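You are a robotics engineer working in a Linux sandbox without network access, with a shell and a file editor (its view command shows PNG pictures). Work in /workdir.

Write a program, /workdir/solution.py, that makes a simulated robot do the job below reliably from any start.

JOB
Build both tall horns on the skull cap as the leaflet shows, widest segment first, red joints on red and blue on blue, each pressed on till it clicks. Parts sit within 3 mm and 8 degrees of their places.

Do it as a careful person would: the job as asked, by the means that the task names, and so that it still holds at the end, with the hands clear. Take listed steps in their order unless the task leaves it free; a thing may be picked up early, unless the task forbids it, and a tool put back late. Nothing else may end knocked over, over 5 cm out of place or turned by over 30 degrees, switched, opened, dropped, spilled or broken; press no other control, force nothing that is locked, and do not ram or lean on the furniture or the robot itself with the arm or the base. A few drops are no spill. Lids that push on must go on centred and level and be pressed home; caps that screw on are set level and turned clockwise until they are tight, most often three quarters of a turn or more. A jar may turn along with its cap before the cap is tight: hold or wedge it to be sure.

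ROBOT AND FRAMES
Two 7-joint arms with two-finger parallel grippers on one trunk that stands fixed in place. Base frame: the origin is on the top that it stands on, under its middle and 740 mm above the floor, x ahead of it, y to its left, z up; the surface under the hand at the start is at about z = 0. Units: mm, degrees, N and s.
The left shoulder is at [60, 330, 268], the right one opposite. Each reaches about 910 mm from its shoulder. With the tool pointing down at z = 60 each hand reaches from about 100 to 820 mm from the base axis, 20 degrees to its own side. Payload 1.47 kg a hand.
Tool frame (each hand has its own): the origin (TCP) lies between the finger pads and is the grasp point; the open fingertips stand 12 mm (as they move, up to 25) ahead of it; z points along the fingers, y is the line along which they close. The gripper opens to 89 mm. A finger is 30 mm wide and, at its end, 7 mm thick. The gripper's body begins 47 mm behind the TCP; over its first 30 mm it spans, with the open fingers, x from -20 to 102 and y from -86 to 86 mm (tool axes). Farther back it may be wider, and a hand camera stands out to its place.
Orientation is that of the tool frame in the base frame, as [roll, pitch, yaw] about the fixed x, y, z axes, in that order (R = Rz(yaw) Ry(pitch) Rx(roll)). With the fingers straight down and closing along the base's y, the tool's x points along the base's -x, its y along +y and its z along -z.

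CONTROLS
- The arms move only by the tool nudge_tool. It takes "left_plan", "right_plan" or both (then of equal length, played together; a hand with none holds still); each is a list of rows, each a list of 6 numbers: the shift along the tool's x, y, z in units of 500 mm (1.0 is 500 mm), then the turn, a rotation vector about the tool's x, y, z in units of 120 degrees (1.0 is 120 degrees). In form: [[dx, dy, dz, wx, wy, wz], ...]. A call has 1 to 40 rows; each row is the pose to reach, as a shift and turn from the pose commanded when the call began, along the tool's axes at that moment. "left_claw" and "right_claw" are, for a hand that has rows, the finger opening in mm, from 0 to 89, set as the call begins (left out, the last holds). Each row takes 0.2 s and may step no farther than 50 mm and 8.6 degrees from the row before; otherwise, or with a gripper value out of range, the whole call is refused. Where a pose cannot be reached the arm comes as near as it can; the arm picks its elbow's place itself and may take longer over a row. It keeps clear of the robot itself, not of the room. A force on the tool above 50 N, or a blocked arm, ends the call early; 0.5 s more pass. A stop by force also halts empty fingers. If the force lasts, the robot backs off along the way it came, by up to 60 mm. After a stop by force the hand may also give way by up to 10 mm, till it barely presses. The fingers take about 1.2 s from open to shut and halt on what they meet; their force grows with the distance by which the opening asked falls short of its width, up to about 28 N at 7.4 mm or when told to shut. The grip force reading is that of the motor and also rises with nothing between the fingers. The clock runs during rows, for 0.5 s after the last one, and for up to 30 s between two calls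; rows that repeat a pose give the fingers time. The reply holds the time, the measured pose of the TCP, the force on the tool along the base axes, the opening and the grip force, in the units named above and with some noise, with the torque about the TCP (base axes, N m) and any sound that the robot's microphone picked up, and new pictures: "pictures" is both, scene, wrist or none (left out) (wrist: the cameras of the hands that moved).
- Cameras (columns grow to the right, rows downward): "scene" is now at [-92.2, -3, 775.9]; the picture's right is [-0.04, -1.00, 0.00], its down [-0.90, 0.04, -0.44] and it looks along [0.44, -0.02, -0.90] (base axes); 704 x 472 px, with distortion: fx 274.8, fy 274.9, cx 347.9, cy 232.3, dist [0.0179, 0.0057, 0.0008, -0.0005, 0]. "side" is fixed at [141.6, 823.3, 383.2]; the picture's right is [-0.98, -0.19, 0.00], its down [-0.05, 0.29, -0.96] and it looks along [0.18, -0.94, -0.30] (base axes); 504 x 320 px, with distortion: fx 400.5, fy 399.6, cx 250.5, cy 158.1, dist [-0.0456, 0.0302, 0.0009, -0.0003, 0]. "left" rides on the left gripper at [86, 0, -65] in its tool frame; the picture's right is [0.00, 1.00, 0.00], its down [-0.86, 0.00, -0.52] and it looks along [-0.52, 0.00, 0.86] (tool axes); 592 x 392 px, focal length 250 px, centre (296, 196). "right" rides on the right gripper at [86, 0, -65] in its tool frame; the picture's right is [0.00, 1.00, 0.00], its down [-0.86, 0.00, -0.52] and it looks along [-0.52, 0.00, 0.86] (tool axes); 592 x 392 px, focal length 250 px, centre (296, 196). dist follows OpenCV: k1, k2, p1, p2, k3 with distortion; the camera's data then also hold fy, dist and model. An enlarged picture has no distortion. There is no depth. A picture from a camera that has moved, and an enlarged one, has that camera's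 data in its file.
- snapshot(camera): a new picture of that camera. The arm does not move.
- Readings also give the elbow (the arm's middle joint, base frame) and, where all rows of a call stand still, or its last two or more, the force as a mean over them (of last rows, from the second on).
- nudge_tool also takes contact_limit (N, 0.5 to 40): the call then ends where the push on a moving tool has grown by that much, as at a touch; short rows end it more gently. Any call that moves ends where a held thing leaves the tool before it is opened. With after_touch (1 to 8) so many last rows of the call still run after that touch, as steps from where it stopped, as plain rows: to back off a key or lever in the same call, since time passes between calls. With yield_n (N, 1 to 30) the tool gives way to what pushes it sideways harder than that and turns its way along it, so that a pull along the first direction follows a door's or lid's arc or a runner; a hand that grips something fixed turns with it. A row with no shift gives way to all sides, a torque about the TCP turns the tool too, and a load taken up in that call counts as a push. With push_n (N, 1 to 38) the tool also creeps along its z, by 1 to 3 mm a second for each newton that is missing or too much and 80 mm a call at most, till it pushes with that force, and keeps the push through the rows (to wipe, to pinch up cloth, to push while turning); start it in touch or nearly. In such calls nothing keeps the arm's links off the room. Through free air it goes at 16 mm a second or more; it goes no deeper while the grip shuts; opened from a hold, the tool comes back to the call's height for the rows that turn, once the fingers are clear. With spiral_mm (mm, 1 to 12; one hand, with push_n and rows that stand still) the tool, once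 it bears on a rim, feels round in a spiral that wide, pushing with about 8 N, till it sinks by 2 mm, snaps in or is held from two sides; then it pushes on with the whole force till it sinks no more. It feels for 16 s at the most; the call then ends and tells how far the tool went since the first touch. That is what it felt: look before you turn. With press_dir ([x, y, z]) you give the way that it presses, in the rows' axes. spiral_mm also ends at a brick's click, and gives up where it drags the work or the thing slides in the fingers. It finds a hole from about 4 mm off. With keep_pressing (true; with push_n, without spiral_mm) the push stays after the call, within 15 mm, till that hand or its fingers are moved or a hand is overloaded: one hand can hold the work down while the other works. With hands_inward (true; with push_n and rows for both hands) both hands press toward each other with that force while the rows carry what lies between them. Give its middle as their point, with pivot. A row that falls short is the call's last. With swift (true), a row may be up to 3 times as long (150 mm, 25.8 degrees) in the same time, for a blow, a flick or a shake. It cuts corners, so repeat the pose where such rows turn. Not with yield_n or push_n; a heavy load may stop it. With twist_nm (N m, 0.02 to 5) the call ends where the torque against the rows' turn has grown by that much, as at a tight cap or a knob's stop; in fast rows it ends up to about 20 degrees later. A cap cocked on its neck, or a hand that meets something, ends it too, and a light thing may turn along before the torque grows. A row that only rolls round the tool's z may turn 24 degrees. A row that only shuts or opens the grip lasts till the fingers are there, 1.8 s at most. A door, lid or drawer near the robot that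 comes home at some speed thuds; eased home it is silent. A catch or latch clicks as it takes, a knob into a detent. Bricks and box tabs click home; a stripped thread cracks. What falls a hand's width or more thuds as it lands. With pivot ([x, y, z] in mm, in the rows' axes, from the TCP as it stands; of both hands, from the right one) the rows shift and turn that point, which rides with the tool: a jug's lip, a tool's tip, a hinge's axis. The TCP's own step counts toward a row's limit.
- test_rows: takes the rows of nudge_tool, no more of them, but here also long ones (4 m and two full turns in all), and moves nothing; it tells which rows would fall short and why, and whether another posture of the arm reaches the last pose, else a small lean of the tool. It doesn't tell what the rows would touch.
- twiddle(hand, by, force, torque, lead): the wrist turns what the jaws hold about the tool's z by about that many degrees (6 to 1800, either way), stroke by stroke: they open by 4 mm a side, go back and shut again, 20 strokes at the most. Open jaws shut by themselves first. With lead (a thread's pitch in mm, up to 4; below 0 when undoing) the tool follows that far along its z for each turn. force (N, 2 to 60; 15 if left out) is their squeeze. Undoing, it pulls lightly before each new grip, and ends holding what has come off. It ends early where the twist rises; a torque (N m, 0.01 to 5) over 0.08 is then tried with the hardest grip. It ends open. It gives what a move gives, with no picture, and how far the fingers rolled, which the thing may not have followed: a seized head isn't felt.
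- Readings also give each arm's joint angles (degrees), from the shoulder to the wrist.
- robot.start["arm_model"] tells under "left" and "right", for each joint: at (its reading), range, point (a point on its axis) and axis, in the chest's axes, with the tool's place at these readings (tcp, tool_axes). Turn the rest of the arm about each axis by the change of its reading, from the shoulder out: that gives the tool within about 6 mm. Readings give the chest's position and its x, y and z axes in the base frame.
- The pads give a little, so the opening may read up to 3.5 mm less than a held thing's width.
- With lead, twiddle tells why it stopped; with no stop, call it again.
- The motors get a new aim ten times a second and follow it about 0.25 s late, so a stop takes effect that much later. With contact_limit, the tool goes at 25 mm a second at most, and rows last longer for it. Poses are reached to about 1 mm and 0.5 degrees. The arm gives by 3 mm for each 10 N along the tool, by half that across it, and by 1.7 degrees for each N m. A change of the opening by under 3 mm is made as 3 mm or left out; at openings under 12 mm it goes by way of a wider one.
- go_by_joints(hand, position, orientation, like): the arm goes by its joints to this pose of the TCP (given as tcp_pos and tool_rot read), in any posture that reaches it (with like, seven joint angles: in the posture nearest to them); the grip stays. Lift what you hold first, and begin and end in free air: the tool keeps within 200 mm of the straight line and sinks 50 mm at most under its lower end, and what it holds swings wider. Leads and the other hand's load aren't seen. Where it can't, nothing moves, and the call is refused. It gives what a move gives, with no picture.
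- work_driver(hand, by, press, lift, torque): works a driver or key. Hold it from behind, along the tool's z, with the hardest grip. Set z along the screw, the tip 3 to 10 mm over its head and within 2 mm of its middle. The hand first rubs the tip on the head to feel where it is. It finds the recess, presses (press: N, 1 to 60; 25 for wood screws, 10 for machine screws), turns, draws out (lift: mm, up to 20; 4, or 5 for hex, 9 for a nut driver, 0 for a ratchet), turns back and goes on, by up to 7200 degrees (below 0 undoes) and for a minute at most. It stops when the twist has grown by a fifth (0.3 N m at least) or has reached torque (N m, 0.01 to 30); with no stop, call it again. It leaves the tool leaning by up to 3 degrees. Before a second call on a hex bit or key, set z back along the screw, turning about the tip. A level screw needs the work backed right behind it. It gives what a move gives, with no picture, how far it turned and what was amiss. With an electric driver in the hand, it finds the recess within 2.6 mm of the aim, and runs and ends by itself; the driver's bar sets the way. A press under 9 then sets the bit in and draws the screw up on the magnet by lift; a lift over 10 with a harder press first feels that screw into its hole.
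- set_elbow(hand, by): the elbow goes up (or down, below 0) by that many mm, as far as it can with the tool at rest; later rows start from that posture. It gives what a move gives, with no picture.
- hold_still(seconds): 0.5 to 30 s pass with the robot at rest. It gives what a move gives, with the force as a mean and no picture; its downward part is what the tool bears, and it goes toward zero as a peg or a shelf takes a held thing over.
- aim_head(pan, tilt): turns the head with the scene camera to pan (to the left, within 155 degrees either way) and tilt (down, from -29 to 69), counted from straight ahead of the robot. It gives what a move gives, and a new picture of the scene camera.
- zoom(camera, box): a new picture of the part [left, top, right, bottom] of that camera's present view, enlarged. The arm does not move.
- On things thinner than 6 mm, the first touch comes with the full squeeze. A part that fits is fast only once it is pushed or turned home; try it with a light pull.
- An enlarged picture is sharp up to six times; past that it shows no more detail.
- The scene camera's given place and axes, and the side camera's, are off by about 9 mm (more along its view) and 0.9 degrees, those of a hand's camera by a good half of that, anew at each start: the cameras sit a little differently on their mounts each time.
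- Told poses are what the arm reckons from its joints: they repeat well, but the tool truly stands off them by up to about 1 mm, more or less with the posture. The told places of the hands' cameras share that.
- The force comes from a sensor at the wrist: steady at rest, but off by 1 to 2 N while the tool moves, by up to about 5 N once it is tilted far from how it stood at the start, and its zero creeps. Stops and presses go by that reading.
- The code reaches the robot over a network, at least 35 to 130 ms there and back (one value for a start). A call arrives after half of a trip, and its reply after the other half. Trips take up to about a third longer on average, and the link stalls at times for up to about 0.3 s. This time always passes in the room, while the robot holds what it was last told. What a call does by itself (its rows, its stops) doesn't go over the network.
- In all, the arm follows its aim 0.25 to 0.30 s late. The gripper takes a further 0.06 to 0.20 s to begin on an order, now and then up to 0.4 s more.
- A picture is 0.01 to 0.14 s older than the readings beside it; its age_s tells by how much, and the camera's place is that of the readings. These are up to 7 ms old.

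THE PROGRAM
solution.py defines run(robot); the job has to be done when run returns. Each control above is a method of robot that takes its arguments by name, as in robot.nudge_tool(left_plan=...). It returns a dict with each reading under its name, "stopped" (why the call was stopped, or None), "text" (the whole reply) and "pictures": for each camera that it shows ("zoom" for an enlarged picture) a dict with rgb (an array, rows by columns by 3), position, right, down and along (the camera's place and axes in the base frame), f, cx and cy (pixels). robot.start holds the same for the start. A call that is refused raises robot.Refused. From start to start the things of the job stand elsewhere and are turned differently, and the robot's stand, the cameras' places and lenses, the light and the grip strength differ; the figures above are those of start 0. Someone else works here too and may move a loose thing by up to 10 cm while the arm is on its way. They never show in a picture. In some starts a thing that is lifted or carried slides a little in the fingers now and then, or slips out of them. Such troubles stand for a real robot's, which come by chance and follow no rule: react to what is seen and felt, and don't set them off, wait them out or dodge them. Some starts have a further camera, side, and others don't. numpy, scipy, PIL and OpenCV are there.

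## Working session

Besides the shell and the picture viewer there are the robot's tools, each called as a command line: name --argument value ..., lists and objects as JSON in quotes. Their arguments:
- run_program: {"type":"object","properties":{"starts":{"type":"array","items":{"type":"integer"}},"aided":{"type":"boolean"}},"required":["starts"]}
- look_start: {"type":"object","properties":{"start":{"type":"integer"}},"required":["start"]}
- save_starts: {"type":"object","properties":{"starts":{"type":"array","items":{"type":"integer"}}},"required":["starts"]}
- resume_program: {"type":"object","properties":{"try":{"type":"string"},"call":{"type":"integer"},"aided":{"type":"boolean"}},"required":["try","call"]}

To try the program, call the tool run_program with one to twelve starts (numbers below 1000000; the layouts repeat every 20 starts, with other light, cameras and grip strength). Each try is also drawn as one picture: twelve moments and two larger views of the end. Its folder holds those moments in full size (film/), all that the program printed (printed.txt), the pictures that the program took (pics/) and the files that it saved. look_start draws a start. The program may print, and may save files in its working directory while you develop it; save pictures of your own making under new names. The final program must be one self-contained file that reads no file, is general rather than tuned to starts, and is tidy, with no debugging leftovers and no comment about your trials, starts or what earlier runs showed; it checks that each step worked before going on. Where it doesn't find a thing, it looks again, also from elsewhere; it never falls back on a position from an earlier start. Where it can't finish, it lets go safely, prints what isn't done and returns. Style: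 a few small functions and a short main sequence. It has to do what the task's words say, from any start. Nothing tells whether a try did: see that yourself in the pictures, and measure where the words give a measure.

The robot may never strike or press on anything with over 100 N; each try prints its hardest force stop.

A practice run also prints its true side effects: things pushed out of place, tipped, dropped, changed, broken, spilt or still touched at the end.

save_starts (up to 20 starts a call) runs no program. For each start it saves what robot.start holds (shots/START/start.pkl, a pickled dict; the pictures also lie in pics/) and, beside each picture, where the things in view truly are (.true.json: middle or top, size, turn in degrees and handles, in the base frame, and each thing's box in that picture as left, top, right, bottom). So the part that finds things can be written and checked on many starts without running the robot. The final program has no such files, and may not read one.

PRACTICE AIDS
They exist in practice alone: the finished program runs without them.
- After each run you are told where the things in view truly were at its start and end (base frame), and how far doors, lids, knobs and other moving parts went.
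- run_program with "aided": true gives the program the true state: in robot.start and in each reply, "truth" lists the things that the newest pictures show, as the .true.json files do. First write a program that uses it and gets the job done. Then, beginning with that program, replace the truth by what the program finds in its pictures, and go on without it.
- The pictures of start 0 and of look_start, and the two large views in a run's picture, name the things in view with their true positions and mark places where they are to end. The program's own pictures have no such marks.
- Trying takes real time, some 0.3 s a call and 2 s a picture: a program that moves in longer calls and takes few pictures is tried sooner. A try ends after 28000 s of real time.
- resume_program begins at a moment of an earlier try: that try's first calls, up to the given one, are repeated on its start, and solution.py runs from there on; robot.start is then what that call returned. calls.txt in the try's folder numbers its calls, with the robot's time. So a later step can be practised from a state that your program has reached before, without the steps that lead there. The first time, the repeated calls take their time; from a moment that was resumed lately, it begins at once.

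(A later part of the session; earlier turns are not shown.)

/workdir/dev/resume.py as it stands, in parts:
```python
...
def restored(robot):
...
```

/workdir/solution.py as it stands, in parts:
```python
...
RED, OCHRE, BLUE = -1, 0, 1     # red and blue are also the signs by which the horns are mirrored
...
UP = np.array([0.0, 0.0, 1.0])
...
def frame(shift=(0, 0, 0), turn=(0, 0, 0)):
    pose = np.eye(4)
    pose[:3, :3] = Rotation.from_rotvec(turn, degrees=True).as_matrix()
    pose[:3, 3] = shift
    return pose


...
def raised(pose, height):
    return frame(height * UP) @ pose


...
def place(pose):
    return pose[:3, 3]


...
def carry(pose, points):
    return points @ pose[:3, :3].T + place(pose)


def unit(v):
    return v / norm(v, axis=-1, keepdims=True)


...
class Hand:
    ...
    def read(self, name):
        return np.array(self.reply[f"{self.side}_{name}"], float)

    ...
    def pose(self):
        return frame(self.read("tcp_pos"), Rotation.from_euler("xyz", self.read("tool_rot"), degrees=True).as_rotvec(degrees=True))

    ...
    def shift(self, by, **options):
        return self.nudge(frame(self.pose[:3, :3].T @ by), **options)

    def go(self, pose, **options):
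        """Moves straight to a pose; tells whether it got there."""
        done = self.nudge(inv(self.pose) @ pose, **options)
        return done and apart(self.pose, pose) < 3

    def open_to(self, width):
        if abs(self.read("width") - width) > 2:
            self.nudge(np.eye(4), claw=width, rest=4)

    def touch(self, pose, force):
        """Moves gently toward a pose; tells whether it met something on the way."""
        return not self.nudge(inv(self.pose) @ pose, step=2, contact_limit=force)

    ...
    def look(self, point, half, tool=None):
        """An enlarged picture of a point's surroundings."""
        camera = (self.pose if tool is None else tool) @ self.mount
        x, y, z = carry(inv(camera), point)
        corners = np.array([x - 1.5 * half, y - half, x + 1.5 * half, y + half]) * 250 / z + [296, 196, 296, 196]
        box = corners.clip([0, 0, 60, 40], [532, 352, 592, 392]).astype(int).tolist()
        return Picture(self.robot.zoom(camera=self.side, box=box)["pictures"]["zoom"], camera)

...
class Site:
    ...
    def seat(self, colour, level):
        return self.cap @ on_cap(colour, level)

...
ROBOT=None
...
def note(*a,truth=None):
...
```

View /tmp/m.png

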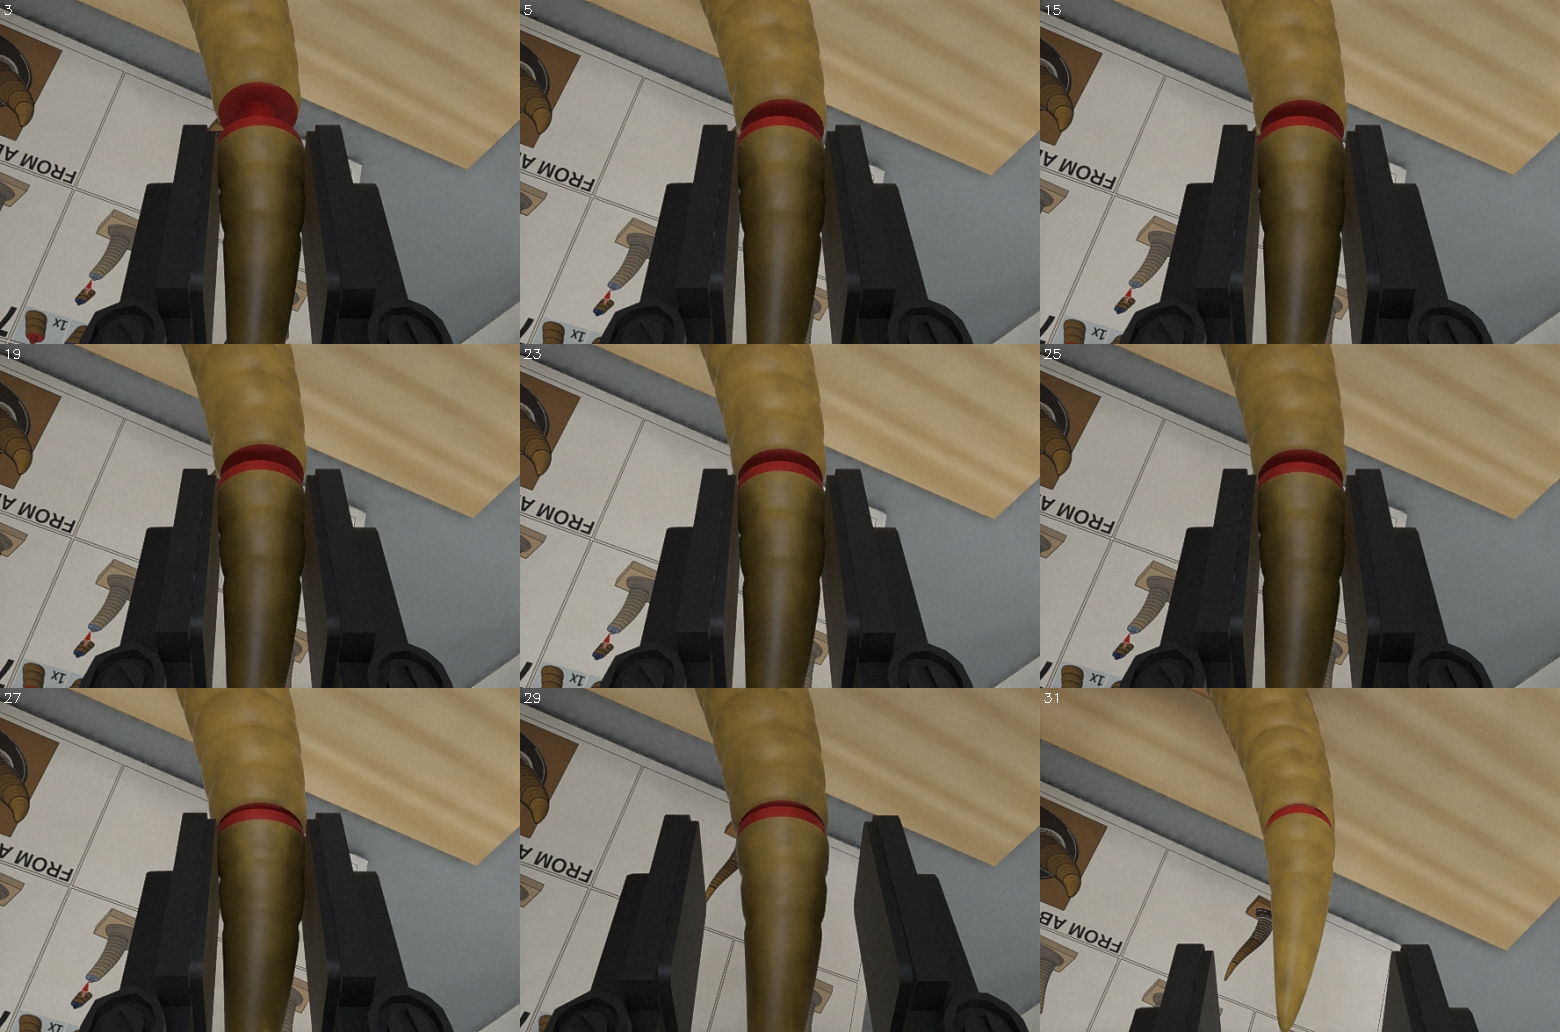

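```bash
cd /workdir && cat > dev/t6.py <<'E'
def run(robot):
    site=restored(robot); hand=site.hands[1]
    hand.reply=robot.hold_still(seconds=0.5)
    rest=hand.read('wrist_force'); p0=hand.pose
    foot=carry(p0,np.array([0,0,27.5])); 
    R=site.seat(RED,6)[:3,:3]
    def probe(dx,dy,yaw=0,tx=0,ty=0):
        T=frame(foot+R@[dx,dy,0],R@[tx,ty,yaw])@frame(-foot)
        p=T@p0
        hand.go(raised(p,-3),rest=3)
        hand.touch(raised(p,-16),3)
        z1=hand.pose[2,3]-p[2,3]+13; xy=R.T@(place(hand.pose)-place(p))
        hand.shift(-4*UP,step=1.5,rest=3)
        f=R.T@(hand.read('wrist_force')-rest)
        note('probe',(dx,dy,yaw,tx,ty),'xy',xy[:2],'z',z1,hand.pose[2,3]-p[2,3]+13,'F',f,hand.snapped)
        hand.go(raised(p,-2),rest=1)
    for dx in (-2,-1,0,1,2):
        for dy in (2,1,0,-1,-2,-3):
            probe(dx,dy)
    for yaw in (-20,-10,-5,5,10,20):
        probe(0,0,yaw)
    hand.go(p0,rest=2); hand.look(foot,40)
    note([(u['centre'],u['yaw'],u['tilt'],u['foot_top_z']) for u in ROBOT.truth if 'red-jointed horn tip' in u['name']])
E
python dev/resume.py 040_start8 656 6 6 dev/t6.py && python -m py_compile solution.py
```

```text
(no output)
```

resume_program --try "040_start8" --call 656 --aided true

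```text
start 8: the program ran to its end; ended at 1058 s after 148 calls; force stops 0; side effects: th red6 is still touched; picture: runs/042_start8/film.png
truly, at the start (base frame, mm): red-jointed horn segment middle [415.0, 180.0, 27.0], turned -81.0 degrees; red-jointed horn segment middle [324.0, 231.0, 27.0], turned -62.0 degrees; red-jointed horn segment middle [244.0, 114.0, 27.0], turned -71.0 degrees; red-jointed horn segment middle [413.0, 270.0, 26.0], turned -109.0 degrees; red-jointed horn segment middle [245.0, 204.0, 26.0], turned -104.0 degrees; red-jointed horn segment middle [411.0, 94.0, 26.0], turned -64.0 degrees; red-jointed horn tip middle [333.0, 133.0, 36.0], turned -125.0 degrees; blue-jointed horn segment middle [325.0, -350.0, 27.0], turned -67.0 degrees; blue-jointed horn segment middle [411.0, -211.0, 27.0], turned -69.0 degrees; blue-jointed horn segment middle [411.0, -389.0, 27.0], turned -92.0 degrees; blue-jointed horn segment middle [328.0, -260.0, 26.0], turned -104.0 degrees; blue-jointed horn segment middle [416.0, -305.0, 26.0], turned -105.0 degrees; blue-jointed horn segment middle [244.0, -324.0, 26.0], turned -107.0 degrees; blue-jointed horn tip middle [250.0, -231.0, 36.0], turned -94.0 degrees; tall horn leaflet middle [592.0, 15.0, 133.0], turned -91.0 degrees; skull cap middle [310.0, -60.0, 37.0], turned -90.0 degrees
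truly, at the end (base frame, mm): red-jointed horn segment middle [311.0, -14.0, 73.0], turned -90.0 degrees; red-jointed horn segment middle [312.0, -11.0, 100.0], turned -88.0 degrees; red-jointed horn segment middle [315.0, -3.0, 127.0], turned -89.0 degrees; red-jointed horn segment middle [319.0, 8.0, 153.0], turned -90.0 degrees; red-jointed horn segment middle [324.0, 20.0, 180.0], turned -89.0 degrees; red-jointed horn segment middle [331.0, 31.0, 207.0], turned -90.0 degrees; red-jointed horn tip middle [342.0, 38.0, 257.0], turned -89.0 degrees; blue-jointed horn segment middle [311.0, -106.0, 73.0], turned -90.0 degrees; blue-jointed horn segment middle [312.0, -110.0, 100.0], turned -90.0 degrees; blue-jointed horn segment middle [315.0, -117.0, 127.0], turned -89.0 degrees; blue-jointed horn segment middle [319.0, -128.0, 153.0], turned -91.0 degrees; blue-jointed horn segment middle [325.0, -140.0, 180.0], turned -90.0 degrees; blue-jointed horn segment middle [332.0, -151.0, 207.0], turned -90.0 degrees; blue-jointed horn tip middle [251.0, -231.0, 36.0], turned -94.0 degrees; skull cap middle [311.0, -60.0, 37.0], turned -90.0 degrees; tall horn board middle [331.0, -60.0, 5.0], turned -90.0 degrees
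calls 148 clock 1057.4
```

```bash
cd /workdir && cat runs/042_start8/notes.txt | cut -c1-220
```

```text
[5] probe (-2, 2, 0, 0, 0) xy [ 0.2 -0.7] z 7.50 7.40 F [ 1.5  0.5  7. ] False 
[9] probe (-2, 1, 0, 0, 0) xy [ 0.1 -0.1] z 7.60 7.60 F [ 1.6  0.4  6.9] False 
[13] probe (-2, 0, 0, 0, 0) xy [-0.1  0.4] z 7.50 7.30 F [ 1.6  0.1  6.6] False 
[17] probe (-2, -1, 0, 0, 0) xy [-0.4 -0.1] z 7.50 7.40 F [ 1.2  0.   6.9] False 
[21] probe (-2, -2, 0, 0, 0) xy [-0.3 -0.3] z 7.50 7.40 F [ 1.  -0.2  7.1] False 
[25] probe (-2, -3, 0, 0, 0) xy [-0.2 -0.2] z 7.50 7.70 F [ 1.7  1.8  7.1] False 
[29] probe (-1, 2, 0, 0, 0) xy [-0.4 -0. ] z 7.60 7.50 F [ 1.1 -0.3  6.8] False 
[33] probe (-1, 1, 0, 0, 0) xy [ 0.4  0.6] z 7.10 6.90 F [ 1.  -0.5  6.2] False 
[37] probe (-1, 0, 0, 0, 0) xy [-0.3 -0.1] z 7.30 7.10 F [ 0.8 -0.1  6.5] False 
[41] probe (-1, -1, 0, 0, 0) xy [ 0.3 -0.1] z 6.80 6.60 F [ 0.5 -0.1  4.9] False 
[45] probe (-1, -2, 0, 0, 0) xy [ 0.1 -0.6] z 6.90 6.70 F [ 1.1 -0.1  7. ] False 
[49] probe (-1, -3, 0, 0, 0) xy [-0.5  0.1] z 7.20 7.00 F [ 2.   0.1  7.4] False 
[53] probe (0, 2, 0, 0, 0) xy [-0.2  0.3] z 7.50 6.80 F [ 1.4 -0.9  6.2] False 
[57] probe (0, 1, 0, 0, 0) xy [-0.  -0.8] z 7.00 5.70 F [ 0.1  0.2  5.4] False 
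[61] probe (0, 0, 0, 0, 0) xy [-0.5 -0.4] z 6.90 6.30 F [ 0.6  1.3  5.6] False 
[65] probe (0, -1, 0, 0, 0) xy [-0.4 -0.5] z 6.80 6.30 F [-0.3 -0.1  5.3] False 
[69] probe (0, -2, 0, 0, 0) xy [ 0.3  0. ] z 6.80 6.30 F [ 0.9  0.2  4.8] False 
[73] probe (0, -3, 0, 0, 0) xy [-0.1 -0.3] z 7.20 6.80 F [ 0.9  1.7  6.8] False 
[77] probe (1, 2, 0, 0, 0) xy [-0.2 -0.7] z 7.30 7.00 F [ 0.4 -0.4  4.2] False 
[81] probe (1, 1, 0, 0, 0) xy [ 0.3 -0.2] z 6.70 6.50 F [ 0.7  0.   4.6] False 
[85] probe (1, 0, 0, 0, 0) xy [ 0.2 -0.5] z 7.10 6.50 F [ 0.4  0.8  4.9] False 
[89] probe (1, -1, 0, 0, 0) xy [ 0.2  0.3] z 7.10 6.20 F [ 0.5 -0.4  5.1] False 
[93] probe (1, -2, 0, 0, 0) xy [-0.4 -0.9] z 6.80 6.50 F [ 0.5  0.4  6.7] False 
[97] probe (1, -3, 0, 0, 0) xy [-0.1 -0.2] z 6.70 6.60 F [ 0.2 -0.1  5.3] False 
[101] probe (2, 2, 0, 0, 0) xy [ 0.2 -0.9] z 7.80 7.70 F [ 1.7 -0.2  6.9] False 
[105] probe (2, 1, 0, 0, 0) xy [-0.4 -0.3] z 7.00 6.60 F [ 0.9 -0.2  4.9] False 
[109] probe (2, 0, 0, 0, 0) xy [-0.7 -0.4] z 7.00 5.90 F [-0.5 -0.1  4.6] False 
[113] probe (2, -1, 0, 0, 0) xy [-0.1 -0.8] z 6.70 6.10 F [ 0.5 -0.2  5.9] False 
[117] probe (2, -2, 0, 0, 0) xy [-0.5 -0.6] z 6.50 6.40 F [-0.5 -0.1  4.9] False 
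[121] probe (2, -3, 0, 0, 0) xy [ 0.1  0. ] z 7.50 7.40 F [ 1.4 -0.4  6.5] False 
[125] probe (0, 0, -20, 0, 0) xy [ 0.  -0.4] z 6.90 6.70 F [ 0.7 -0.4  4.5] False 
[129] probe (0, 0, -10, 0, 0) xy [-0.2 -0.4] z 7.00 6.10 F [-0.6 -0.   4.9] False 
[133] probe (0, 0, -5, 0, 0) xy [-0.1  0.1] z 6.90 6.40 F [ 0.4  0.7  5.3] False 
[137] probe (0, 0, 5, 0, 0) xy [-0.4  0. ] z 6.70 6.50 F [ 0.3  0.4  4.8] False 
[141] probe (0, 0, 10, 0, 0) xy [ 0.  -0.2] z 6.90 6.80 F [ 1.1  1.2  7. ] False 
[145] probe (0, 0, 20, 0, 0) xy [-0.  -0.6] z 7.10 6.80 F [ 1.5  0.   6.9] False 
[148] [([342.0, 38.0, 257.0], -89.0, 1, [230.0, 285.0])] 
```

```bash
cd /workdir && cat > dev/t7.tpl <<'E'
def tipstate(hand,tag,rest=0):
    hand.look(carry(hand.pose,24*UP),40)
    T=[u for u in ROBOT.truth if 'red-jointed horn tip' in u['name']]
    note(tag,place(hand.pose),hand.read('tool_rot'),hand.read('wrist_force')-rest,hand.read('moment')*100,hand.read('width'),hand.snapped,[(u['centre'],u['yaw'],u['tilt'],u['foot_top_z']) for u in T])
def run(robot):
    site=restored(robot); hand=site.hands[1]
    hand.reply=robot.hold_still(seconds=0.5)
    rest=hand.read('wrist_force'); p0=hand.pose
    foot=carry(p0,np.array([0,0,27.5])); R=site.seat(RED,6)[:3,:3]
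    lean=R@unit(np.array([0.27,-0.32,0])); axis=np.cross(UP,lean)
    OFF,TILT,MODE=@ARGS@
    p=frame(foot+OFF*lean,TILT*axis)@frame(-foot)@p0
    hand.go(p,rest=3)
    hand.touch(raised(p,-16),4)
    tipstate(hand,'touch',rest)
    if MODE=='fast':
        hand.shift(-26*UP,step=13,rest=2)
        tipstate(hand,'push',rest)
    if MODE=='limit':
        hand.shift(-35*UP,step=5,rest=1,contact_limit=36)
        tipstate(hand,'push',rest)
    for k in range(22):
        if hand.snapped: break
        hand.shift(np.r_[0.2*(hand.read('wrist_force')-rest)[:2]*(MODE=='yield'),-1.8],step=1.5,rest=2)
        tipstate(hand,'step',rest)
    hand.shift(0.4*(hand.read('wrist_force')-rest)[2]*UP)
    hand.open_to(36); tipstate(hand,'open',rest)
    hand.shift(70*UP); hand.look(place(p0)-30*UP,50)
E
cat > dev/v7.sh <<'E'
cd /workdir; sed "s/@ARGS@/$1/" dev/t7.tpl > dev/t7.py && python dev/resume.py 040_start8 656 6 6 dev/t7.py && python -m py_compile solution.py
E
sh dev/v7.sh "1,0,'fast'"
```

```text
(no output)
```

resume_program --try "040_start8" --call 656 --aided true

```text
start 8: the program ran to its end; ended at 865 s after 12 calls; force stops 0; side effects: none; picture: runs/043_start8/film.png
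truly, at the start (base frame, mm): red-jointed horn segment middle [415.0, 180.0, 27.0], turned -81.0 degrees; red-jointed horn segment middle [324.0, 231.0, 27.0], turned -62.0 degrees; red-jointed horn segment middle [244.0, 114.0, 27.0], turned -71.0 degrees; red-jointed horn segment middle [413.0, 270.0, 26.0], turned -109.0 degrees; red-jointed horn segment middle [245.0, 204.0, 26.0], turned -104.0 degrees; red-jointed horn segment middle [411.0, 94.0, 26.0], turned -64.0 degrees; red-jointed horn tip middle [333.0, 133.0, 36.0], turned -125.0 degrees; blue-jointed horn segment middle [325.0, -350.0, 27.0], turned -67.0 degrees; blue-jointed horn segment middle [411.0, -211.0, 27.0], turned -69.0 degrees; blue-jointed horn segment middle [411.0, -389.0, 27.0], turned -92.0 degrees; blue-jointed horn segment middle [328.0, -260.0, 26.0], turned -104.0 degrees; blue-jointed horn segment middle [416.0, -305.0, 26.0], turned -105.0 degrees; blue-jointed horn segment middle [244.0, -324.0, 26.0], turned -107.0 degrees; blue-jointed horn tip middle [250.0, -231.0, 36.0], turned -94.0 degrees; tall horn leaflet middle [592.0, 15.0, 133.0], turned -91.0 degrees; skull cap middle [310.0, -60.0, 37.0], turned -90.0 degrees
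truly, at the end (base frame, mm): red-jointed horn segment middle [311.0, -14.0, 73.0], turned -90.0 degrees; red-jointed horn segment middle [312.0, -10.0, 100.0], turned -88.0 degrees; red-jointed horn segment middle [315.0, -3.0, 127.0], turned -89.0 degrees; red-jointed horn segment middle [319.0, 8.0, 153.0], turned -90.0 degrees; red-jointed horn segment middle [325.0, 20.0, 180.0], turned -89.0 degrees; red-jointed horn segment middle [332.0, 31.0, 207.0], turned -90.0 degrees; red-jointed horn tip middle [342.0, 38.0, 244.0], turned -89.0 degrees; blue-jointed horn segment middle [312.0, -106.0, 73.0], turned -90.0 degrees; blue-jointed horn segment middle [312.0, -109.0, 100.0], turned -90.0 degrees; blue-jointed horn segment middle [315.0, -117.0, 127.0], turned -89.0 degrees; blue-jointed horn segment middle [319.0, -128.0, 153.0], turned -91.0 degrees; blue-jointed horn segment middle [325.0, -140.0, 180.0], turned -90.0 degrees; blue-jointed horn segment middle [332.0, -151.0, 207.0], turned -90.0 degrees; blue-jointed horn tip middle [251.0, -231.0, 36.0], turned -94.0 degrees; skull cap middle [311.0, -60.0, 37.0], turned -90.0 degrees; tall horn board middle [331.0, -60.0, 5.0], turned -90.0 degrees
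calls 12 clock 864.9
```

```bash
cd /workdir && cat $(ls -d runs/* | tail -1)/notes.txt | cut -c1-220; sh dev/v7.sh "2.5,0,'steps'"
```

```text
[5] touch [ 340.5   39.8  252.7] [-179.8    0.4 -152.1] [-0.3 -0.9 -0.2] [ 5.  2.  2.] 20.5 False [([343.0, 39.0, 250.0], -89.0, 0, [223.0, 277.0])] 
[6] SNAP between [-0.4, -0.8, -0.3] [-5.2, 7.7, 27.6]
[7] push [ 342.    39.5  243.9] [-179.4    0.9 -151.9] [-5.1  7.6 27.7] [ 29.   8.   1.] 20.8 True [([346.0, 39.0, 243.0], -89.0, 2, [215.0, 270.0])] 
[10] open [ 340.2   39.3  244.5] [-179.5    0.7 -151.9] [-0.1 -0.6 -0.2] [ 7. -2.  2.] 35.6 True [([342.0, 38.0, 244.0], -89.0, 0, [217.0, 271.0])] 
```

resume_program --try "040_start8" --call 656 --aided true

```text
start 8: the program ran to its end; ended at 885 s after 40 calls; force stops 0; side effects: none; picture: runs/044_start8/film.png
truly, at the start (base frame, mm): red-jointed horn segment middle [415.0, 180.0, 27.0], turned -81.0 degrees; red-jointed horn segment middle [324.0, 231.0, 27.0], turned -62.0 degrees; red-jointed horn segment middle [244.0, 114.0, 27.0], turned -71.0 degrees; red-jointed horn segment middle [413.0, 270.0, 26.0], turned -109.0 degrees; red-jointed horn segment middle [245.0, 204.0, 26.0], turned -104.0 degrees; red-jointed horn segment middle [411.0, 94.0, 26.0], turned -64.0 degrees; red-jointed horn tip middle [333.0, 133.0, 36.0], turned -125.0 degrees; blue-jointed horn segment middle [325.0, -350.0, 27.0], turned -67.0 degrees; blue-jointed horn segment middle [411.0, -211.0, 27.0], turned -69.0 degrees; blue-jointed horn segment middle [411.0, -389.0, 27.0], turned -92.0 degrees; blue-jointed horn segment middle [328.0, -260.0, 26.0], turned -104.0 degrees; blue-jointed horn segment middle [416.0, -305.0, 26.0], turned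 -105.0 degrees; blue-jointed horn segment middle [244.0, -324.0, 26.0], turned -107.0 degrees; blue-jointed horn tip middle [250.0, -231.0, 36.0], turned -94.0 degrees; tall horn leaflet middle [592.0, 15.0, 133.0], turned -91.0 degrees; skull cap middle [310.0, -60.0, 37.0], turned -90.0 degrees
truly, at the end (base frame, mm): red-jointed horn segment middle [312.0, -14.0, 73.0], turned -90.0 degrees; red-jointed horn segment middle [312.0, -11.0, 100.0], turned -88.0 degrees; red-jointed horn segment middle [315.0, -3.0, 127.0], turned -89.0 degrees; red-jointed horn segment middle [319.0, 8.0, 153.0], turned -90.0 degrees; red-jointed horn segment middle [325.0, 20.0, 180.0], turned -90.0 degrees; red-jointed horn segment middle [332.0, 31.0, 207.0], turned -90.0 degrees; red-jointed horn tip middle [342.0, 38.0, 244.0], turned -90.0 degrees; blue-jointed horn segment middle [312.0, -106.0, 73.0], turned -90.0 degrees; blue-jointed horn segment middle [312.0, -110.0, 100.0], turned -90.0 degrees; blue-jointed horn segment middle [315.0, -117.0, 127.0], turned -89.0 degrees; blue-jointed horn segment middle [320.0, -128.0, 153.0], turned -91.0 degrees; blue-jointed horn segment middle [325.0, -140.0, 180.0], turned -90.0 degrees; blue-jointed horn segment middle [332.0, -151.0, 207.0], turned -90.0 degrees; blue-jointed horn tip middle [251.0, -231.0, 36.0], turned -94.0 degrees; skull cap middle [312.0, -60.0, 37.0], turned -90.0 degrees; tall horn board middle [331.0, -60.0, 5.0], turned -90.0 degrees
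calls 40 clock 884.9
```

```bash
cd /workdir && cat $(ls -d runs/* | tail -1)/notes.txt | cut -c1-220
```

```text
[5] touch [ 341.1   40.2  252.8] [-179.8    0.4 -152. ] [ 0.  -1.2 -0.3] [ 7.  2.  2.] 20.5 False [([344.0, 39.0, 250.0], -89.0, 0, [224.0, 277.0])] 
[7] step [ 341.5   40.7  253. ] [-179.7    0.4 -152. ] [-0.4 -0.7  3.3] [ 8.  0.  2.] 20.5 False [([344.0, 40.0, 251.0], -89.0, 0, [224.0, 278.0])] 
[9] step [ 341.4   40.7  252.8] [-179.7    0.5 -152. ] [ 0.1 -0.1  4.5] [ 6. -2.  2.] 20.5 False [([344.0, 40.0, 250.0], -89.0, 0, [224.0, 277.0])] 
[11] step [ 341.6   40.6  252.4] [-179.5    0.4 -152. ] [-1.  -0.7  8. ] [ 10.   3.   2.] 20.5 False [([344.0, 40.0, 250.0], -89.0, 0, [223.0, 277.0])] 
[13] step [ 341.5   40.3  251.9] [-179.5    0.5 -152. ] [-1.2 -0.5  9.4] [ 9.  5.  2.] 20.5 False [([344.0, 39.0, 250.0], -89.0, 0, [223.0, 277.0])] 
[15] step [ 341.3   40.2  251.3] [-179.5    0.4 -152. ] [-2.7  0.3 11.7] [ 5.  9.  2.] 20.5 False [([344.0, 39.0, 249.0], -89.0, 0, [222.0, 276.0])] 
[17] step [ 341.3   40.1  250.9] [-179.5    0.4 -152. ] [-3.6  1.7 14.6] [ 7.  8.  1.] 20.5 False [([345.0, 39.0, 248.0], -89.0, 1, [221.0, 276.0])] 
[19] step [ 341.5   40.   249.8] [-179.4    0.5 -152. ] [-3.9  2.4 15.9] [  9.  11.   1.] 20.5 False [([345.0, 39.0, 248.0], -89.0, 3, [220.0, 276.0])] 
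[21] step [ 341.9   40.   249.6] [-179.4    0.5 -152. ] [-4.7  3.3 18.8] [13. 13. -1.] 20.5 False [([346.0, 39.0, 247.0], -89.0, 4, [219.0, 276.0])] 
[23] step [ 342.3   39.9  248.8] [-179.3    0.6 -152. ] [-4.2  4.2 20. ] [ 13.  14.   0.] 20.5 False [([348.0, 40.0, 246.0], -89.0, 9, [217.0, 276.0])] 
[25] step [ 342.5   39.9  248.3] [-179.3    0.6 -152. ] [-4.5  4.7 21.4] [ 15.  13.   0.] 20.5 False [([349.0, 41.0, 245.0], -89.0, 12, [215.0, 276.0])] 
[27] step [ 342.8   40.2  247.5] [-179.2    0.6 -152. ] [-4.6  5.5 23.1] [13. 15. -2.] 20.8 False [([351.0, 41.0, 244.0], -89.0, 15, [213.0, 275.0])] 
[29] step [ 343.3   40.3  247. ] [-179.2    0.7 -152. ] [-5.3  6.6 26.3] [19. 17. -2.] 20.8 False [([352.0, 41.0, 244.0], -89.0, 17, [212.0, 275.0])] 
[31] step [ 343.2   40.3  247. ] [-179.1    0.8 -152. ] [-4.7  6.9 28.1] [23. 14. -4.] 20.8 False [([352.0, 41.0, 244.0], -89.0, 17, [212.0, 275.0])] 
[33] step [ 343.6   40.1  246.4] [-179.1    0.8 -152. ] [-4.9  7.  29.5] [28. 12. -2.] 20.8 False [([353.0, 42.0, 243.0], -89.0, 20, [211.0, 275.0])] 
[34] SNAP between [-5.0, 7.1, 29.4] [-4.7, 5.7, 25.3]
[35] step [ 343.3   40.1  241.4] [-179.1    0.7 -152. ] [-4.6  5.6 25.4] [17. 11. -1.] 21.3 True [([346.0, 39.0, 243.0], -90.0, 2, [215.0, 270.0])] 
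[38] open [ 341.3   40.   242.1] [-179.2    0.5 -151.9] [-0.1 -0.5 -0.3] [ 7. -2.  2.] 36.5 True [([342.0, 38.0, 244.0], -90.0, 0, [217.0, 271.0])] 
```

```bash
cd /workdir && sh dev/v7.sh "0,0,'limit'"
```

```text
(no output)
```

resume_program --try "040_start8" --call 656 --aided true

```text
start 8: the program ran to its end; ended at 866 s after 12 calls; force stops 0; side effects: none; picture: runs/045_start8/film.png
truly, at the start (base frame, mm): red-jointed horn segment middle [415.0, 180.0, 27.0], turned -81.0 degrees; red-jointed horn segment middle [324.0, 231.0, 27.0], turned -62.0 degrees; red-jointed horn segment middle [244.0, 114.0, 27.0], turned -71.0 degrees; red-jointed horn segment middle [413.0, 270.0, 26.0], turned -109.0 degrees; red-jointed horn segment middle [245.0, 204.0, 26.0], turned -104.0 degrees; red-jointed horn segment middle [411.0, 94.0, 26.0], turned -64.0 degrees; red-jointed horn tip middle [333.0, 133.0, 36.0], turned -125.0 degrees; blue-jointed horn segment middle [325.0, -350.0, 27.0], turned -67.0 degrees; blue-jointed horn segment middle [411.0, -211.0, 27.0], turned -69.0 degrees; blue-jointed horn segment middle [411.0, -389.0, 27.0], turned -92.0 degrees; blue-jointed horn segment middle [328.0, -260.0, 26.0], turned -104.0 degrees; blue-jointed horn segment middle [416.0, -305.0, 26.0], turned -105.0 degrees; blue-jointed horn segment middle [244.0, -324.0, 26.0], turned -107.0 degrees; blue-jointed horn tip middle [250.0, -231.0, 36.0], turned -94.0 degrees; tall horn leaflet middle [592.0, 15.0, 133.0], turned -91.0 degrees; skull cap middle [310.0, -60.0, 37.0], turned -90.0 degrees
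truly, at the end (base frame, mm): red-jointed horn segment middle [311.0, -14.0, 73.0], turned -90.0 degrees; red-jointed horn segment middle [312.0, -10.0, 100.0], turned -88.0 degrees; red-jointed horn segment middle [315.0, -3.0, 127.0], turned -89.0 degrees; red-jointed horn segment middle [319.0, 8.0, 153.0], turned -90.0 degrees; red-jointed horn segment middle [325.0, 20.0, 180.0], turned -89.0 degrees; red-jointed horn segment middle [332.0, 31.0, 207.0], turned -90.0 degrees; red-jointed horn tip middle [342.0, 38.0, 244.0], turned -89.0 degrees; blue-jointed horn segment middle [312.0, -106.0, 73.0], turned -90.0 degrees; blue-jointed horn segment middle [312.0, -109.0, 100.0], turned -90.0 degrees; blue-jointed horn segment middle [315.0, -117.0, 127.0], turned -89.0 degrees; blue-jointed horn segment middle [319.0, -128.0, 153.0], turned -91.0 degrees; blue-jointed horn segment middle [325.0, -140.0, 180.0], turned -90.0 degrees; blue-jointed horn segment middle [332.0, -151.0, 207.0], turned -90.0 degrees; blue-jointed horn tip middle [251.0, -231.0, 36.0], turned -94.0 degrees; skull cap middle [312.0, -60.0, 37.0], turned -90.0 degrees; tall horn board middle [331.0, -60.0, 5.0], turned -90.0 degrees
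calls 12 clock 865.5
```

```bash
cd /workdir && R=$(ls -d runs/* | tail -1); cat $R/notes.txt | cut -c1-220; grep nudge $R/log.txt | cut -c1-420; sh dev/v7.sh "0,0,'fast'"
```

```text
[5] touch [ 339.4   38.8  253.2] [-179.8    0.4 -152. ] [ 0.  -1.  -0.6] [ 9. -1.  2.] 20.5 False [([342.0, 38.0, 251.0], -89.0, 0, [224.0, 278.0])] 
[6] SNAP between [-0.1, -0.9, -0.7] [-4.6, 0.0, 0.6]
[7] push [ 340.9   39.1  240.9] [-179.7    0.7 -152. ] [-4.5 -0.1  0.7] [ 8.  7. -1.] 21.6 True [([344.0, 38.0, 244.0], -90.0, 1, [216.0, 271.0])] 
[10] open [ 340.6   39.   241. ] [-179.6    0.7 -152. ] [-0.5 -0.2 -0.2] [ 2. -9.  2.] 35.6 True [([342.0, 38.0, 244.0], -89.0, 1, [217.0, 271.0])] 
3 nudge_tool {'left_plan': [0.0, 0.0, 0.0, 0.0, 0.0, -0.0, 4]} -> 856.6 [338.7, 39.2, 259.3] [-179.8, 0.4, -152.0] F [-0.4, -0.1, -0.2] M [0.03, -0.04, 0.02] w 20.5 q [32, -14, 14, 127, 3, 67, -109] []
4 nudge_tool {'contact_limit': 4, 'left_plan': [0.1, 0.1, 16.0, 0.0, 0.0, -0.0, 9]} -> 858.3 [339.4, 38.8, 253.2] [-179.8, 0.4, -152.0] F [-0.1, -0.9, -0.7] M [0.09, -0.01, 0.02] w 20.5 q [32, -14, 14, 127, 3, 66, -109] ["stopped in row 6 (left hand): the force on the tool changed by as much as was asked; the commanded pose now lies on the row's line, as far along as the tool got"]
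6 nudge_tool {'contact_limit': 36, 'left_plan': [0.2, 0.1, 35.0, 0.0, 0.0, 0.0, 9]} -> 860.8 [340.9, 39.1, 240.9] [-179.7, 0.7, -152.0] F [-4.6, 0.0, 0.6] M [0.08, 0.07, -0.01] w 21.6 q [32, -14, 14, 129, 3, 64, -108] ['heard: snap', "stopped in row 9 (left hand): the force on the tool changed by as much as was asked; the commanded pose now lies on the row's line, as far along as the tool got"]
8 nudge_tool {'left_plan': [-0.0, -0.0, -0.3, 0.0, 0.0, 0.0, 2]} -> 861.9 [341.0, 39.0, 240.9] [-179.7, 0.7, -152.0] F [-4.5, 0.2, 1.0] M [0.06, 0.07, 0.0] w 21.6 q [32, -14, 14, 129, 3, 64, -108] []
9 nudge_tool {'left_plan': [0.0, 0.0, 0.0, 0.0, 0.0, 0.0, 5], 'left_claw': 36.0} -> 864.2 [340.6, 39.0, 241.0] [-179.6, 0.7, -152.0] F [-0.6, -0.1, -0.3] M [0.02, -0.09, 0.02] w 35.6 q [32, -14, 14, 129, 3, 64, -108] []
11 nudge_tool {'left_plan': [-0.9, -0.5, -70.0, 0.0, 0.0, 0.0, 3]} -> 865.5 [342.3, 39.5, 311.8] [-179.6, 0.8, -152.0] F [-0.3, -0.4, -0.5] M [0.08, -0.03, 0.02] w 35.6 q [32, -15, 13, 119, 3, 76, -109] []
```

resume_program --try "040_start8" --call 656 --aided true

```text
start 8: the program ran to its end; ended at 865 s after 12 calls; force stops 0; side effects: none; picture: runs/046_start8/film.png
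truly, at the start (base frame, mm): red-jointed horn segment middle [415.0, 180.0, 27.0], turned -81.0 degrees; red-jointed horn segment middle [324.0, 231.0, 27.0], turned -62.0 degrees; red-jointed horn segment middle [244.0, 114.0, 27.0], turned -71.0 degrees; red-jointed horn segment middle [413.0, 270.0, 26.0], turned -109.0 degrees; red-jointed horn segment middle [245.0, 204.0, 26.0], turned -104.0 degrees; red-jointed horn segment middle [411.0, 94.0, 26.0], turned -64.0 degrees; red-jointed horn tip middle [333.0, 133.0, 36.0], turned -125.0 degrees; blue-jointed horn segment middle [325.0, -350.0, 27.0], turned -67.0 degrees; blue-jointed horn segment middle [411.0, -211.0, 27.0], turned -69.0 degrees; blue-jointed horn segment middle [411.0, -389.0, 27.0], turned -92.0 degrees; blue-jointed horn segment middle [328.0, -260.0, 26.0], turned -104.0 degrees; blue-jointed horn segment middle [416.0, -305.0, 26.0], turned -105.0 degrees; blue-jointed horn segment middle [244.0, -324.0, 26.0], turned -107.0 degrees; blue-jointed horn tip middle [250.0, -231.0, 36.0], turned -94.0 degrees; tall horn leaflet middle [592.0, 15.0, 133.0], turned -91.0 degrees; skull cap middle [310.0, -60.0, 37.0], turned -90.0 degrees
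truly, at the end (base frame, mm): red-jointed horn segment middle [311.0, -14.0, 73.0], turned -90.0 degrees; red-jointed horn segment middle [312.0, -10.0, 100.0], turned -88.0 degrees; red-jointed horn segment middle [315.0, -3.0, 127.0], turned -89.0 degrees; red-jointed horn segment middle [319.0, 8.0, 153.0], turned -90.0 degrees; red-jointed horn segment middle [325.0, 20.0, 180.0], turned -89.0 degrees; red-jointed horn segment middle [332.0, 31.0, 207.0], turned -90.0 degrees; red-jointed horn tip middle [342.0, 38.0, 244.0], turned -89.0 degrees; blue-jointed horn segment middle [311.0, -106.0, 73.0], turned -90.0 degrees; blue-jointed horn segment middle [312.0, -109.0, 100.0], turned -90.0 degrees; blue-jointed horn segment middle [315.0, -117.0, 127.0], turned -89.0 degrees; blue-jointed horn segment middle [319.0, -128.0, 153.0], turned -91.0 degrees; blue-jointed horn segment middle [325.0, -140.0, 180.0], turned -90.0 degrees; blue-jointed horn segment middle [332.0, -151.0, 207.0], turned -90.0 degrees; blue-jointed horn tip middle [251.0, -231.0, 36.0], turned -94.0 degrees; skull cap middle [311.0, -60.0, 37.0], turned -90.0 degrees; tall horn board middle [331.0, -60.0, 5.0], turned -90.0 degrees
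calls 12 clock 864.7
```

```bash
cd /workdir && R=$(ls -d runs/* | tail -1); cat $R/notes.txt | cut -c1-220
```

```text
[5] touch [ 339.4   38.8  253.2] [-179.8    0.4 -152. ] [ 0.  -1.  -0.6] [ 9. -1.  2.] 20.5 False [([342.0, 38.0, 251.0], -89.0, 0, [224.0, 278.0])] 
[6] SNAP between [-0.1, -0.9, -0.7] [-4.6, 9.0, 28.4]
[7] push [ 341.9   39.1  244.3] [-179.5    0.9 -151.9] [-4.5  8.9 28.5] [35. 13. -1.] 20.8 True [([345.0, 38.0, 243.0], -90.0, 2, [215.0, 270.0])] 
[10] open [ 340.1   38.9  244.9] [-179.5    0.7 -151.8] [ 0.1 -0.5 -0.2] [ 7.  0.  3.] 35.6 True [([342.0, 38.0, 244.0], -89.0, 0, [217.0, 271.0])] 
```

```bash
cd /workdir && for r in "100 114" "231 242" "525 537"; do set -- $r; sed -n "/^$1 /,/^$2 /p" runs/040_start3/log.txt | grep nudge | sed -E 's/nudge_tool//; s/M \[[^]]*\]//; s/q \[[^]]*\]//' | cut -c1-170; echo; done; for s in 1 3 4 5 7 8; do grep SNAP runs/040_start$s/notes.txt | awk '{gsub(/[\[\],]/,""); printf "%d ", $6}'; echo; done
```

```text
100  {'contact_limit': 4, 'left_plan': [0.3, 0.3, 15.8, -0.2, 0.1, 0.2, 9]} -> 100.4 [261.2, 37.0, 85.0] [179.8, 0.1, -110.0] F [-0.2, 0.2, 0.6]  w 52.8  ["stopped in row
101  {'left_plan': [-0.1, 0.0, 3.0, 0.0, 0.0, 0.0, 5]} -> 102.0 [261.2, 37.0, 84.8] [179.9, 0.1, -110.0] F [-2.4, 3.1, 8.0]  w 52.8  []
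102  {'left_plan': [-0.5, 0.7, 1.1, 0.0, 0.0, 0.0, 3]} -> 103.2 [261.1, 37.1, 84.8] [-180.0, 0.0, -110.0] F [-0.7, 2.0, 8.6]  w 52.8  []
103  {'left_plan': [-0.4, 0.3, 0.9, 0.0, 0.0, 0.0, 3]} -> 104.4 [261.1, 37.1, 84.8] [-180.0, 0.0, -110.0] F [-1.4, 2.6, 11.1]  w 52.8  []
104  {'left_plan': [0.9, -0.9, -4.8, 0.0, 0.0, 0.0, 3]} -> 105.5 [261.1, 37.0, 84.9] [179.8, 0.1, -110.0] F [-0.4, -0.2, 0.8]  w 52.8  []
105  {'left_plan': [0.0, 0.1, 3.0, 0.0, 0.0, 0.0, 5]} -> 107.1 [261.2, 37.0, 84.8] [179.9, 0.1, -110.0] F [-2.4, 2.9, 7.9]  w 52.8  []
106  {'left_plan': [-0.4, 0.6, 1.8, 0.0, 0.0, 0.0, 4]} -> 108.5 [261.2, 37.0, 84.8] [180.0, 0.0, -110.0] F [-1.5, 2.7, 11.1]  w 52.8  []
107  {'left_plan': [-0.5, 0.5, 1.8, 0.0, 0.0, 0.0, 4]} -> 109.9 [261.2, 37.0, 84.7] [180.0, 0.0, -109.9] F [-2.3, 3.6, 13.8]  w 52.8  []
108  {'left_plan': [-0.6, 0.7, 1.8, 0.0, 0.0, 0.0, 4]} -> 111.3 [261.1, 37.0, 84.7] [-179.9, 0.0, -109.9] F [-1.3, 3.1, 17.1]  w 52.8  []
109  {'left_plan': [-0.6, 0.5, 1.8, 0.0, 0.0, 0.0, 4]} -> 112.7 [261.2, 37.0, 84.6] [-179.8, -0.1, -110.0] F [-3.0, 3.3, 21.0]  w 52.8  []
110  {'left_plan': [-0.5, 0.8, 1.8, 0.0, 0.0, 0.0, 4]} -> 114.1 [261.2, 37.1, 84.6] [-179.8, -0.2, -110.0] F [-4.4, 3.1, 25.1]  w 52.8  []
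111  {'left_plan': [-0.4, 1.0, 1.8, 0.0, 0.0, 0.0, 4]} -> 115.5 [261.1, 37.0, 84.3] [-179.6, -0.4, -110.0] F [-3.1, 2.1, 25.9]  w 52.8  []
112  {'left_plan': [-0.3, 0.7, 1.8, 0.0, 0.0, 0.0, 4]} -> 116.9 [260.9, 37.0, 83.1] [-179.4, -0.4, -110.0] F [-1.5, 2.9, 27.2]  w 52.8  []
113  {'left_plan': [-0.5, 0.5, 1.8, 0.0, 0.0, 0.0, 4]} -> 118.3 [260.7, 37.0, 81.4] [-179.4, -0.5, -110.0] F [-2.0, 1.3, 26.6]  w 52.8  ['heard: snap']
114  {'left_plan': [3.9, -5.1, -13.8, 0.0, 0.0, 0.0, 5]} -> 119.9 [260.7, 36.8, 81.5] [-179.6, 0.1, -110.0] F [-1.6, 1.5, 3.5]  w 52.8  []

231  {'contact_limit': 4, 'right_plan': [0.3, 0.2, 16.1, 0.0, -0.1, 0.1, 10]} -> 277.1 [262.1, -59.3, 111.1] [-179.9, 0.0, -66.0] F [0.2, 0.1, 0.6]  w 48.0  ["stopped in 
232  {'right_plan': [-0.1, 0.0, 3.0, 0.0, 0.0, 0.0, 5]} -> 278.6 [262.0, -59.2, 111.0] [-179.8, 0.0, -66.0] F [0.4, -1.6, 7.1]  w 48.0  []
233  {'right_plan': [0.3, 0.1, 1.5, 0.0, 0.0, 0.0, 4]} -> 280.0 [262.1, -59.2, 110.9] [-179.9, 0.0, -65.9] F [-3.0, -0.9, 9.6]  w 48.0  []
234  {'right_plan': [-0.1, 0.7, 0.8, 0.0, 0.0, 0.0, 3]} -> 281.2 [262.1, -59.2, 110.9] [-179.8, 0.0, -66.0] F [-1.5, -2.0, 11.5]  w 48.0  []
235  {'right_plan': [-0.2, -0.9, -5.1, 0.0, 0.0, 0.0, 3]} -> 282.4 [261.8, -59.6, 111.1] [-179.9, 0.0, -66.0] F [0.4, 0.5, 0.3]  w 48.0  []
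236  {'right_plan': [-0.1, -0.0, 3.0, 0.0, 0.0, 0.0, 5]} -> 284.0 [262.1, -59.1, 111.0] [-179.9, -0.1, -66.0] F [-2.4, -2.3, 8.0]  w 48.0  []
237  {'right_plan': [0.2, 0.7, 1.8, 0.0, 0.0, 0.0, 4]} -> 285.4 [262.1, -59.2, 110.9] [-179.8, 0.0, -66.0] F [-1.6, -2.0, 11.5]  w 48.0  []
238  {'right_plan': [0.2, 0.5, 1.8, 0.0, 0.0, 0.0, 4]} -> 286.8 [262.1, -59.1, 110.9] [-179.8, 0.0, -66.0] F [-2.3, -3.0, 13.8]  w 48.0  []
239  {'right_plan': [0.3, 0.8, 1.8, 0.0, 0.0, 0.0, 4]} -> 288.2 [262.0, -59.2, 110.8] [-179.7, 0.0, -66.0] F [-1.5, -2.8, 17.2]  w 48.0  []
240  {'right_plan': [0.3, 0.6, 1.8, 0.0, 0.0, 0.0, 4]} -> 289.6 [262.1, -59.1, 110.7] [-179.6, 0.0, -65.9] F [-3.2, -5.0, 22.2]  w 48.0  []
241  {'right_plan': [0.6, 1.1, 1.8, 0.0, 0.0, 0.0, 4]} -> 291.0 [261.8, -59.4, 109.8] [-179.4, 0.1, -66.0] F [-1.5, -3.8, 22.9]  w 48.0  ['heard: snap']
242  {'right_plan': [-1.7, -3.8, -10.7, 0.0, 0.0, 0.0, 4]} -> 292.4 [261.9, -59.3, 109.8] [-179.6, 0.0, -66.0] F [-0.1, 0.0, 0.7]  w 48.0  []

525  {'contact_limit': 4, 'left_plan': [0.1, -1.2, 16.4, 0.2, 0.3, -0.1, 10]} -> 686.1 [281.9, 79.7, 218.4] [179.9, 0.3, 50.5] F [-0.1, -0.6, 0.9]  w 27.6  ["stopped in r
526  {'left_plan': [-0.1, -0.1, 3.0, 0.0, 0.0, 0.0, 5]} -> 687.7 [282.2, 79.4, 218.3] [179.9, 0.3, 50.5] F [-1.5, 1.3, 6.9]  w 27.6  []
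527  {'left_plan': [0.0, -0.6, 1.5, 0.0, 0.0, 0.0, 4]} -> 689.1 [282.0, 79.7, 218.2] [179.7, 0.3, 50.5] F [-0.3, 0.2, 7.6]  w 27.6  []
528  {'left_plan': [-0.0, -0.3, 1.3, 0.0, 0.0, 0.0, 3]} -> 690.3 [282.1, 79.6, 218.1] [179.6, 0.3, 50.5] F [-1.5, 0.8, 11.6]  w 27.6  []
529  {'left_plan': [0.2, 1.2, -5.5, 0.0, 0.0, 0.0, 3]} -> 691.5 [281.9, 79.6, 218.4] [179.9, 0.3, 50.5] F [0.4, -0.8, 0.5]  w 27.6  []
530  {'left_plan': [-0.1, -0.0, 3.0, 0.0, 0.0, 0.0, 5]} -> 693.1 [282.2, 79.3, 218.3] [179.9, 0.3, 50.5] F [-1.4, 1.1, 6.5]  w 27.6  []
531  {'left_plan': [-0.0, -0.5, 1.8, 0.0, 0.0, 0.0, 4]} -> 694.5 [282.1, 79.6, 218.1] [179.7, 0.3, 50.5] F [-1.1, 1.0, 9.7]  w 27.6  []
532  {'left_plan': [0.0, -0.5, 1.8, 0.0, 0.0, 0.0, 4]} -> 695.9 [282.2, 79.4, 218.1] [179.6, 0.3, 50.5] F [-2.4, 2.0, 13.8]  w 27.6  []
533  {'left_plan': [0.0, -0.8, 1.8, 0.0, 0.0, 0.0, 4]} -> 697.3 [282.1, 79.5, 218.0] [179.5, 0.2, 50.5] F [-1.4, 2.5, 15.6]  w 27.6  []
534  {'left_plan': [0.2, -0.7, 1.8, 0.0, 0.0, 0.0, 4]} -> 698.7 [282.2, 79.7, 217.9] [179.3, 0.3, 50.5] F [-2.1, 1.9, 19.0]  w 27.6  []
535  {'left_plan': [0.0, -0.8, 1.8, 0.0, 0.0, 0.0, 4]} -> 700.1 [282.0, 80.2, 217.7] [179.1, 0.2, 50.5] F [-1.6, 2.9, 22.8]  w 27.6  []
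536  {'left_plan': [0.2, -0.8, 1.8, 0.0, 0.0, 0.0, 4]} -> 701.5 [281.7, 80.5, 216.6] [179.3, 0.2, 50.5] F [-1.8, 1.5, 22.9]  w 27.6  ['heard: snap']
537  {'left_plan': [0.2, 3.5, -12.0, 0.0, 0.0, 0.0, 5]} -> 703.1 [281.6, 80.0, 216.8] [179.6, 0.3, 50.5] F [-0.6, -2.8, 2.2]  w 27.6  []

24 25 19 29 23 17 19 25 17 23 18 19 18 17 
27 23 32 22 21 28 18 20 25 19 22 19 26 24 
26 29 25 21 21 21 23 16 25 24 24 24 
27 22 21 25 20 21 18 16 14 17 13 23 24 22 
22 22 28 26 28 24 17 24 14 15 24 21 16 
20 18 18 17 23 15 27 18 21 22 23 17 21 23 
```

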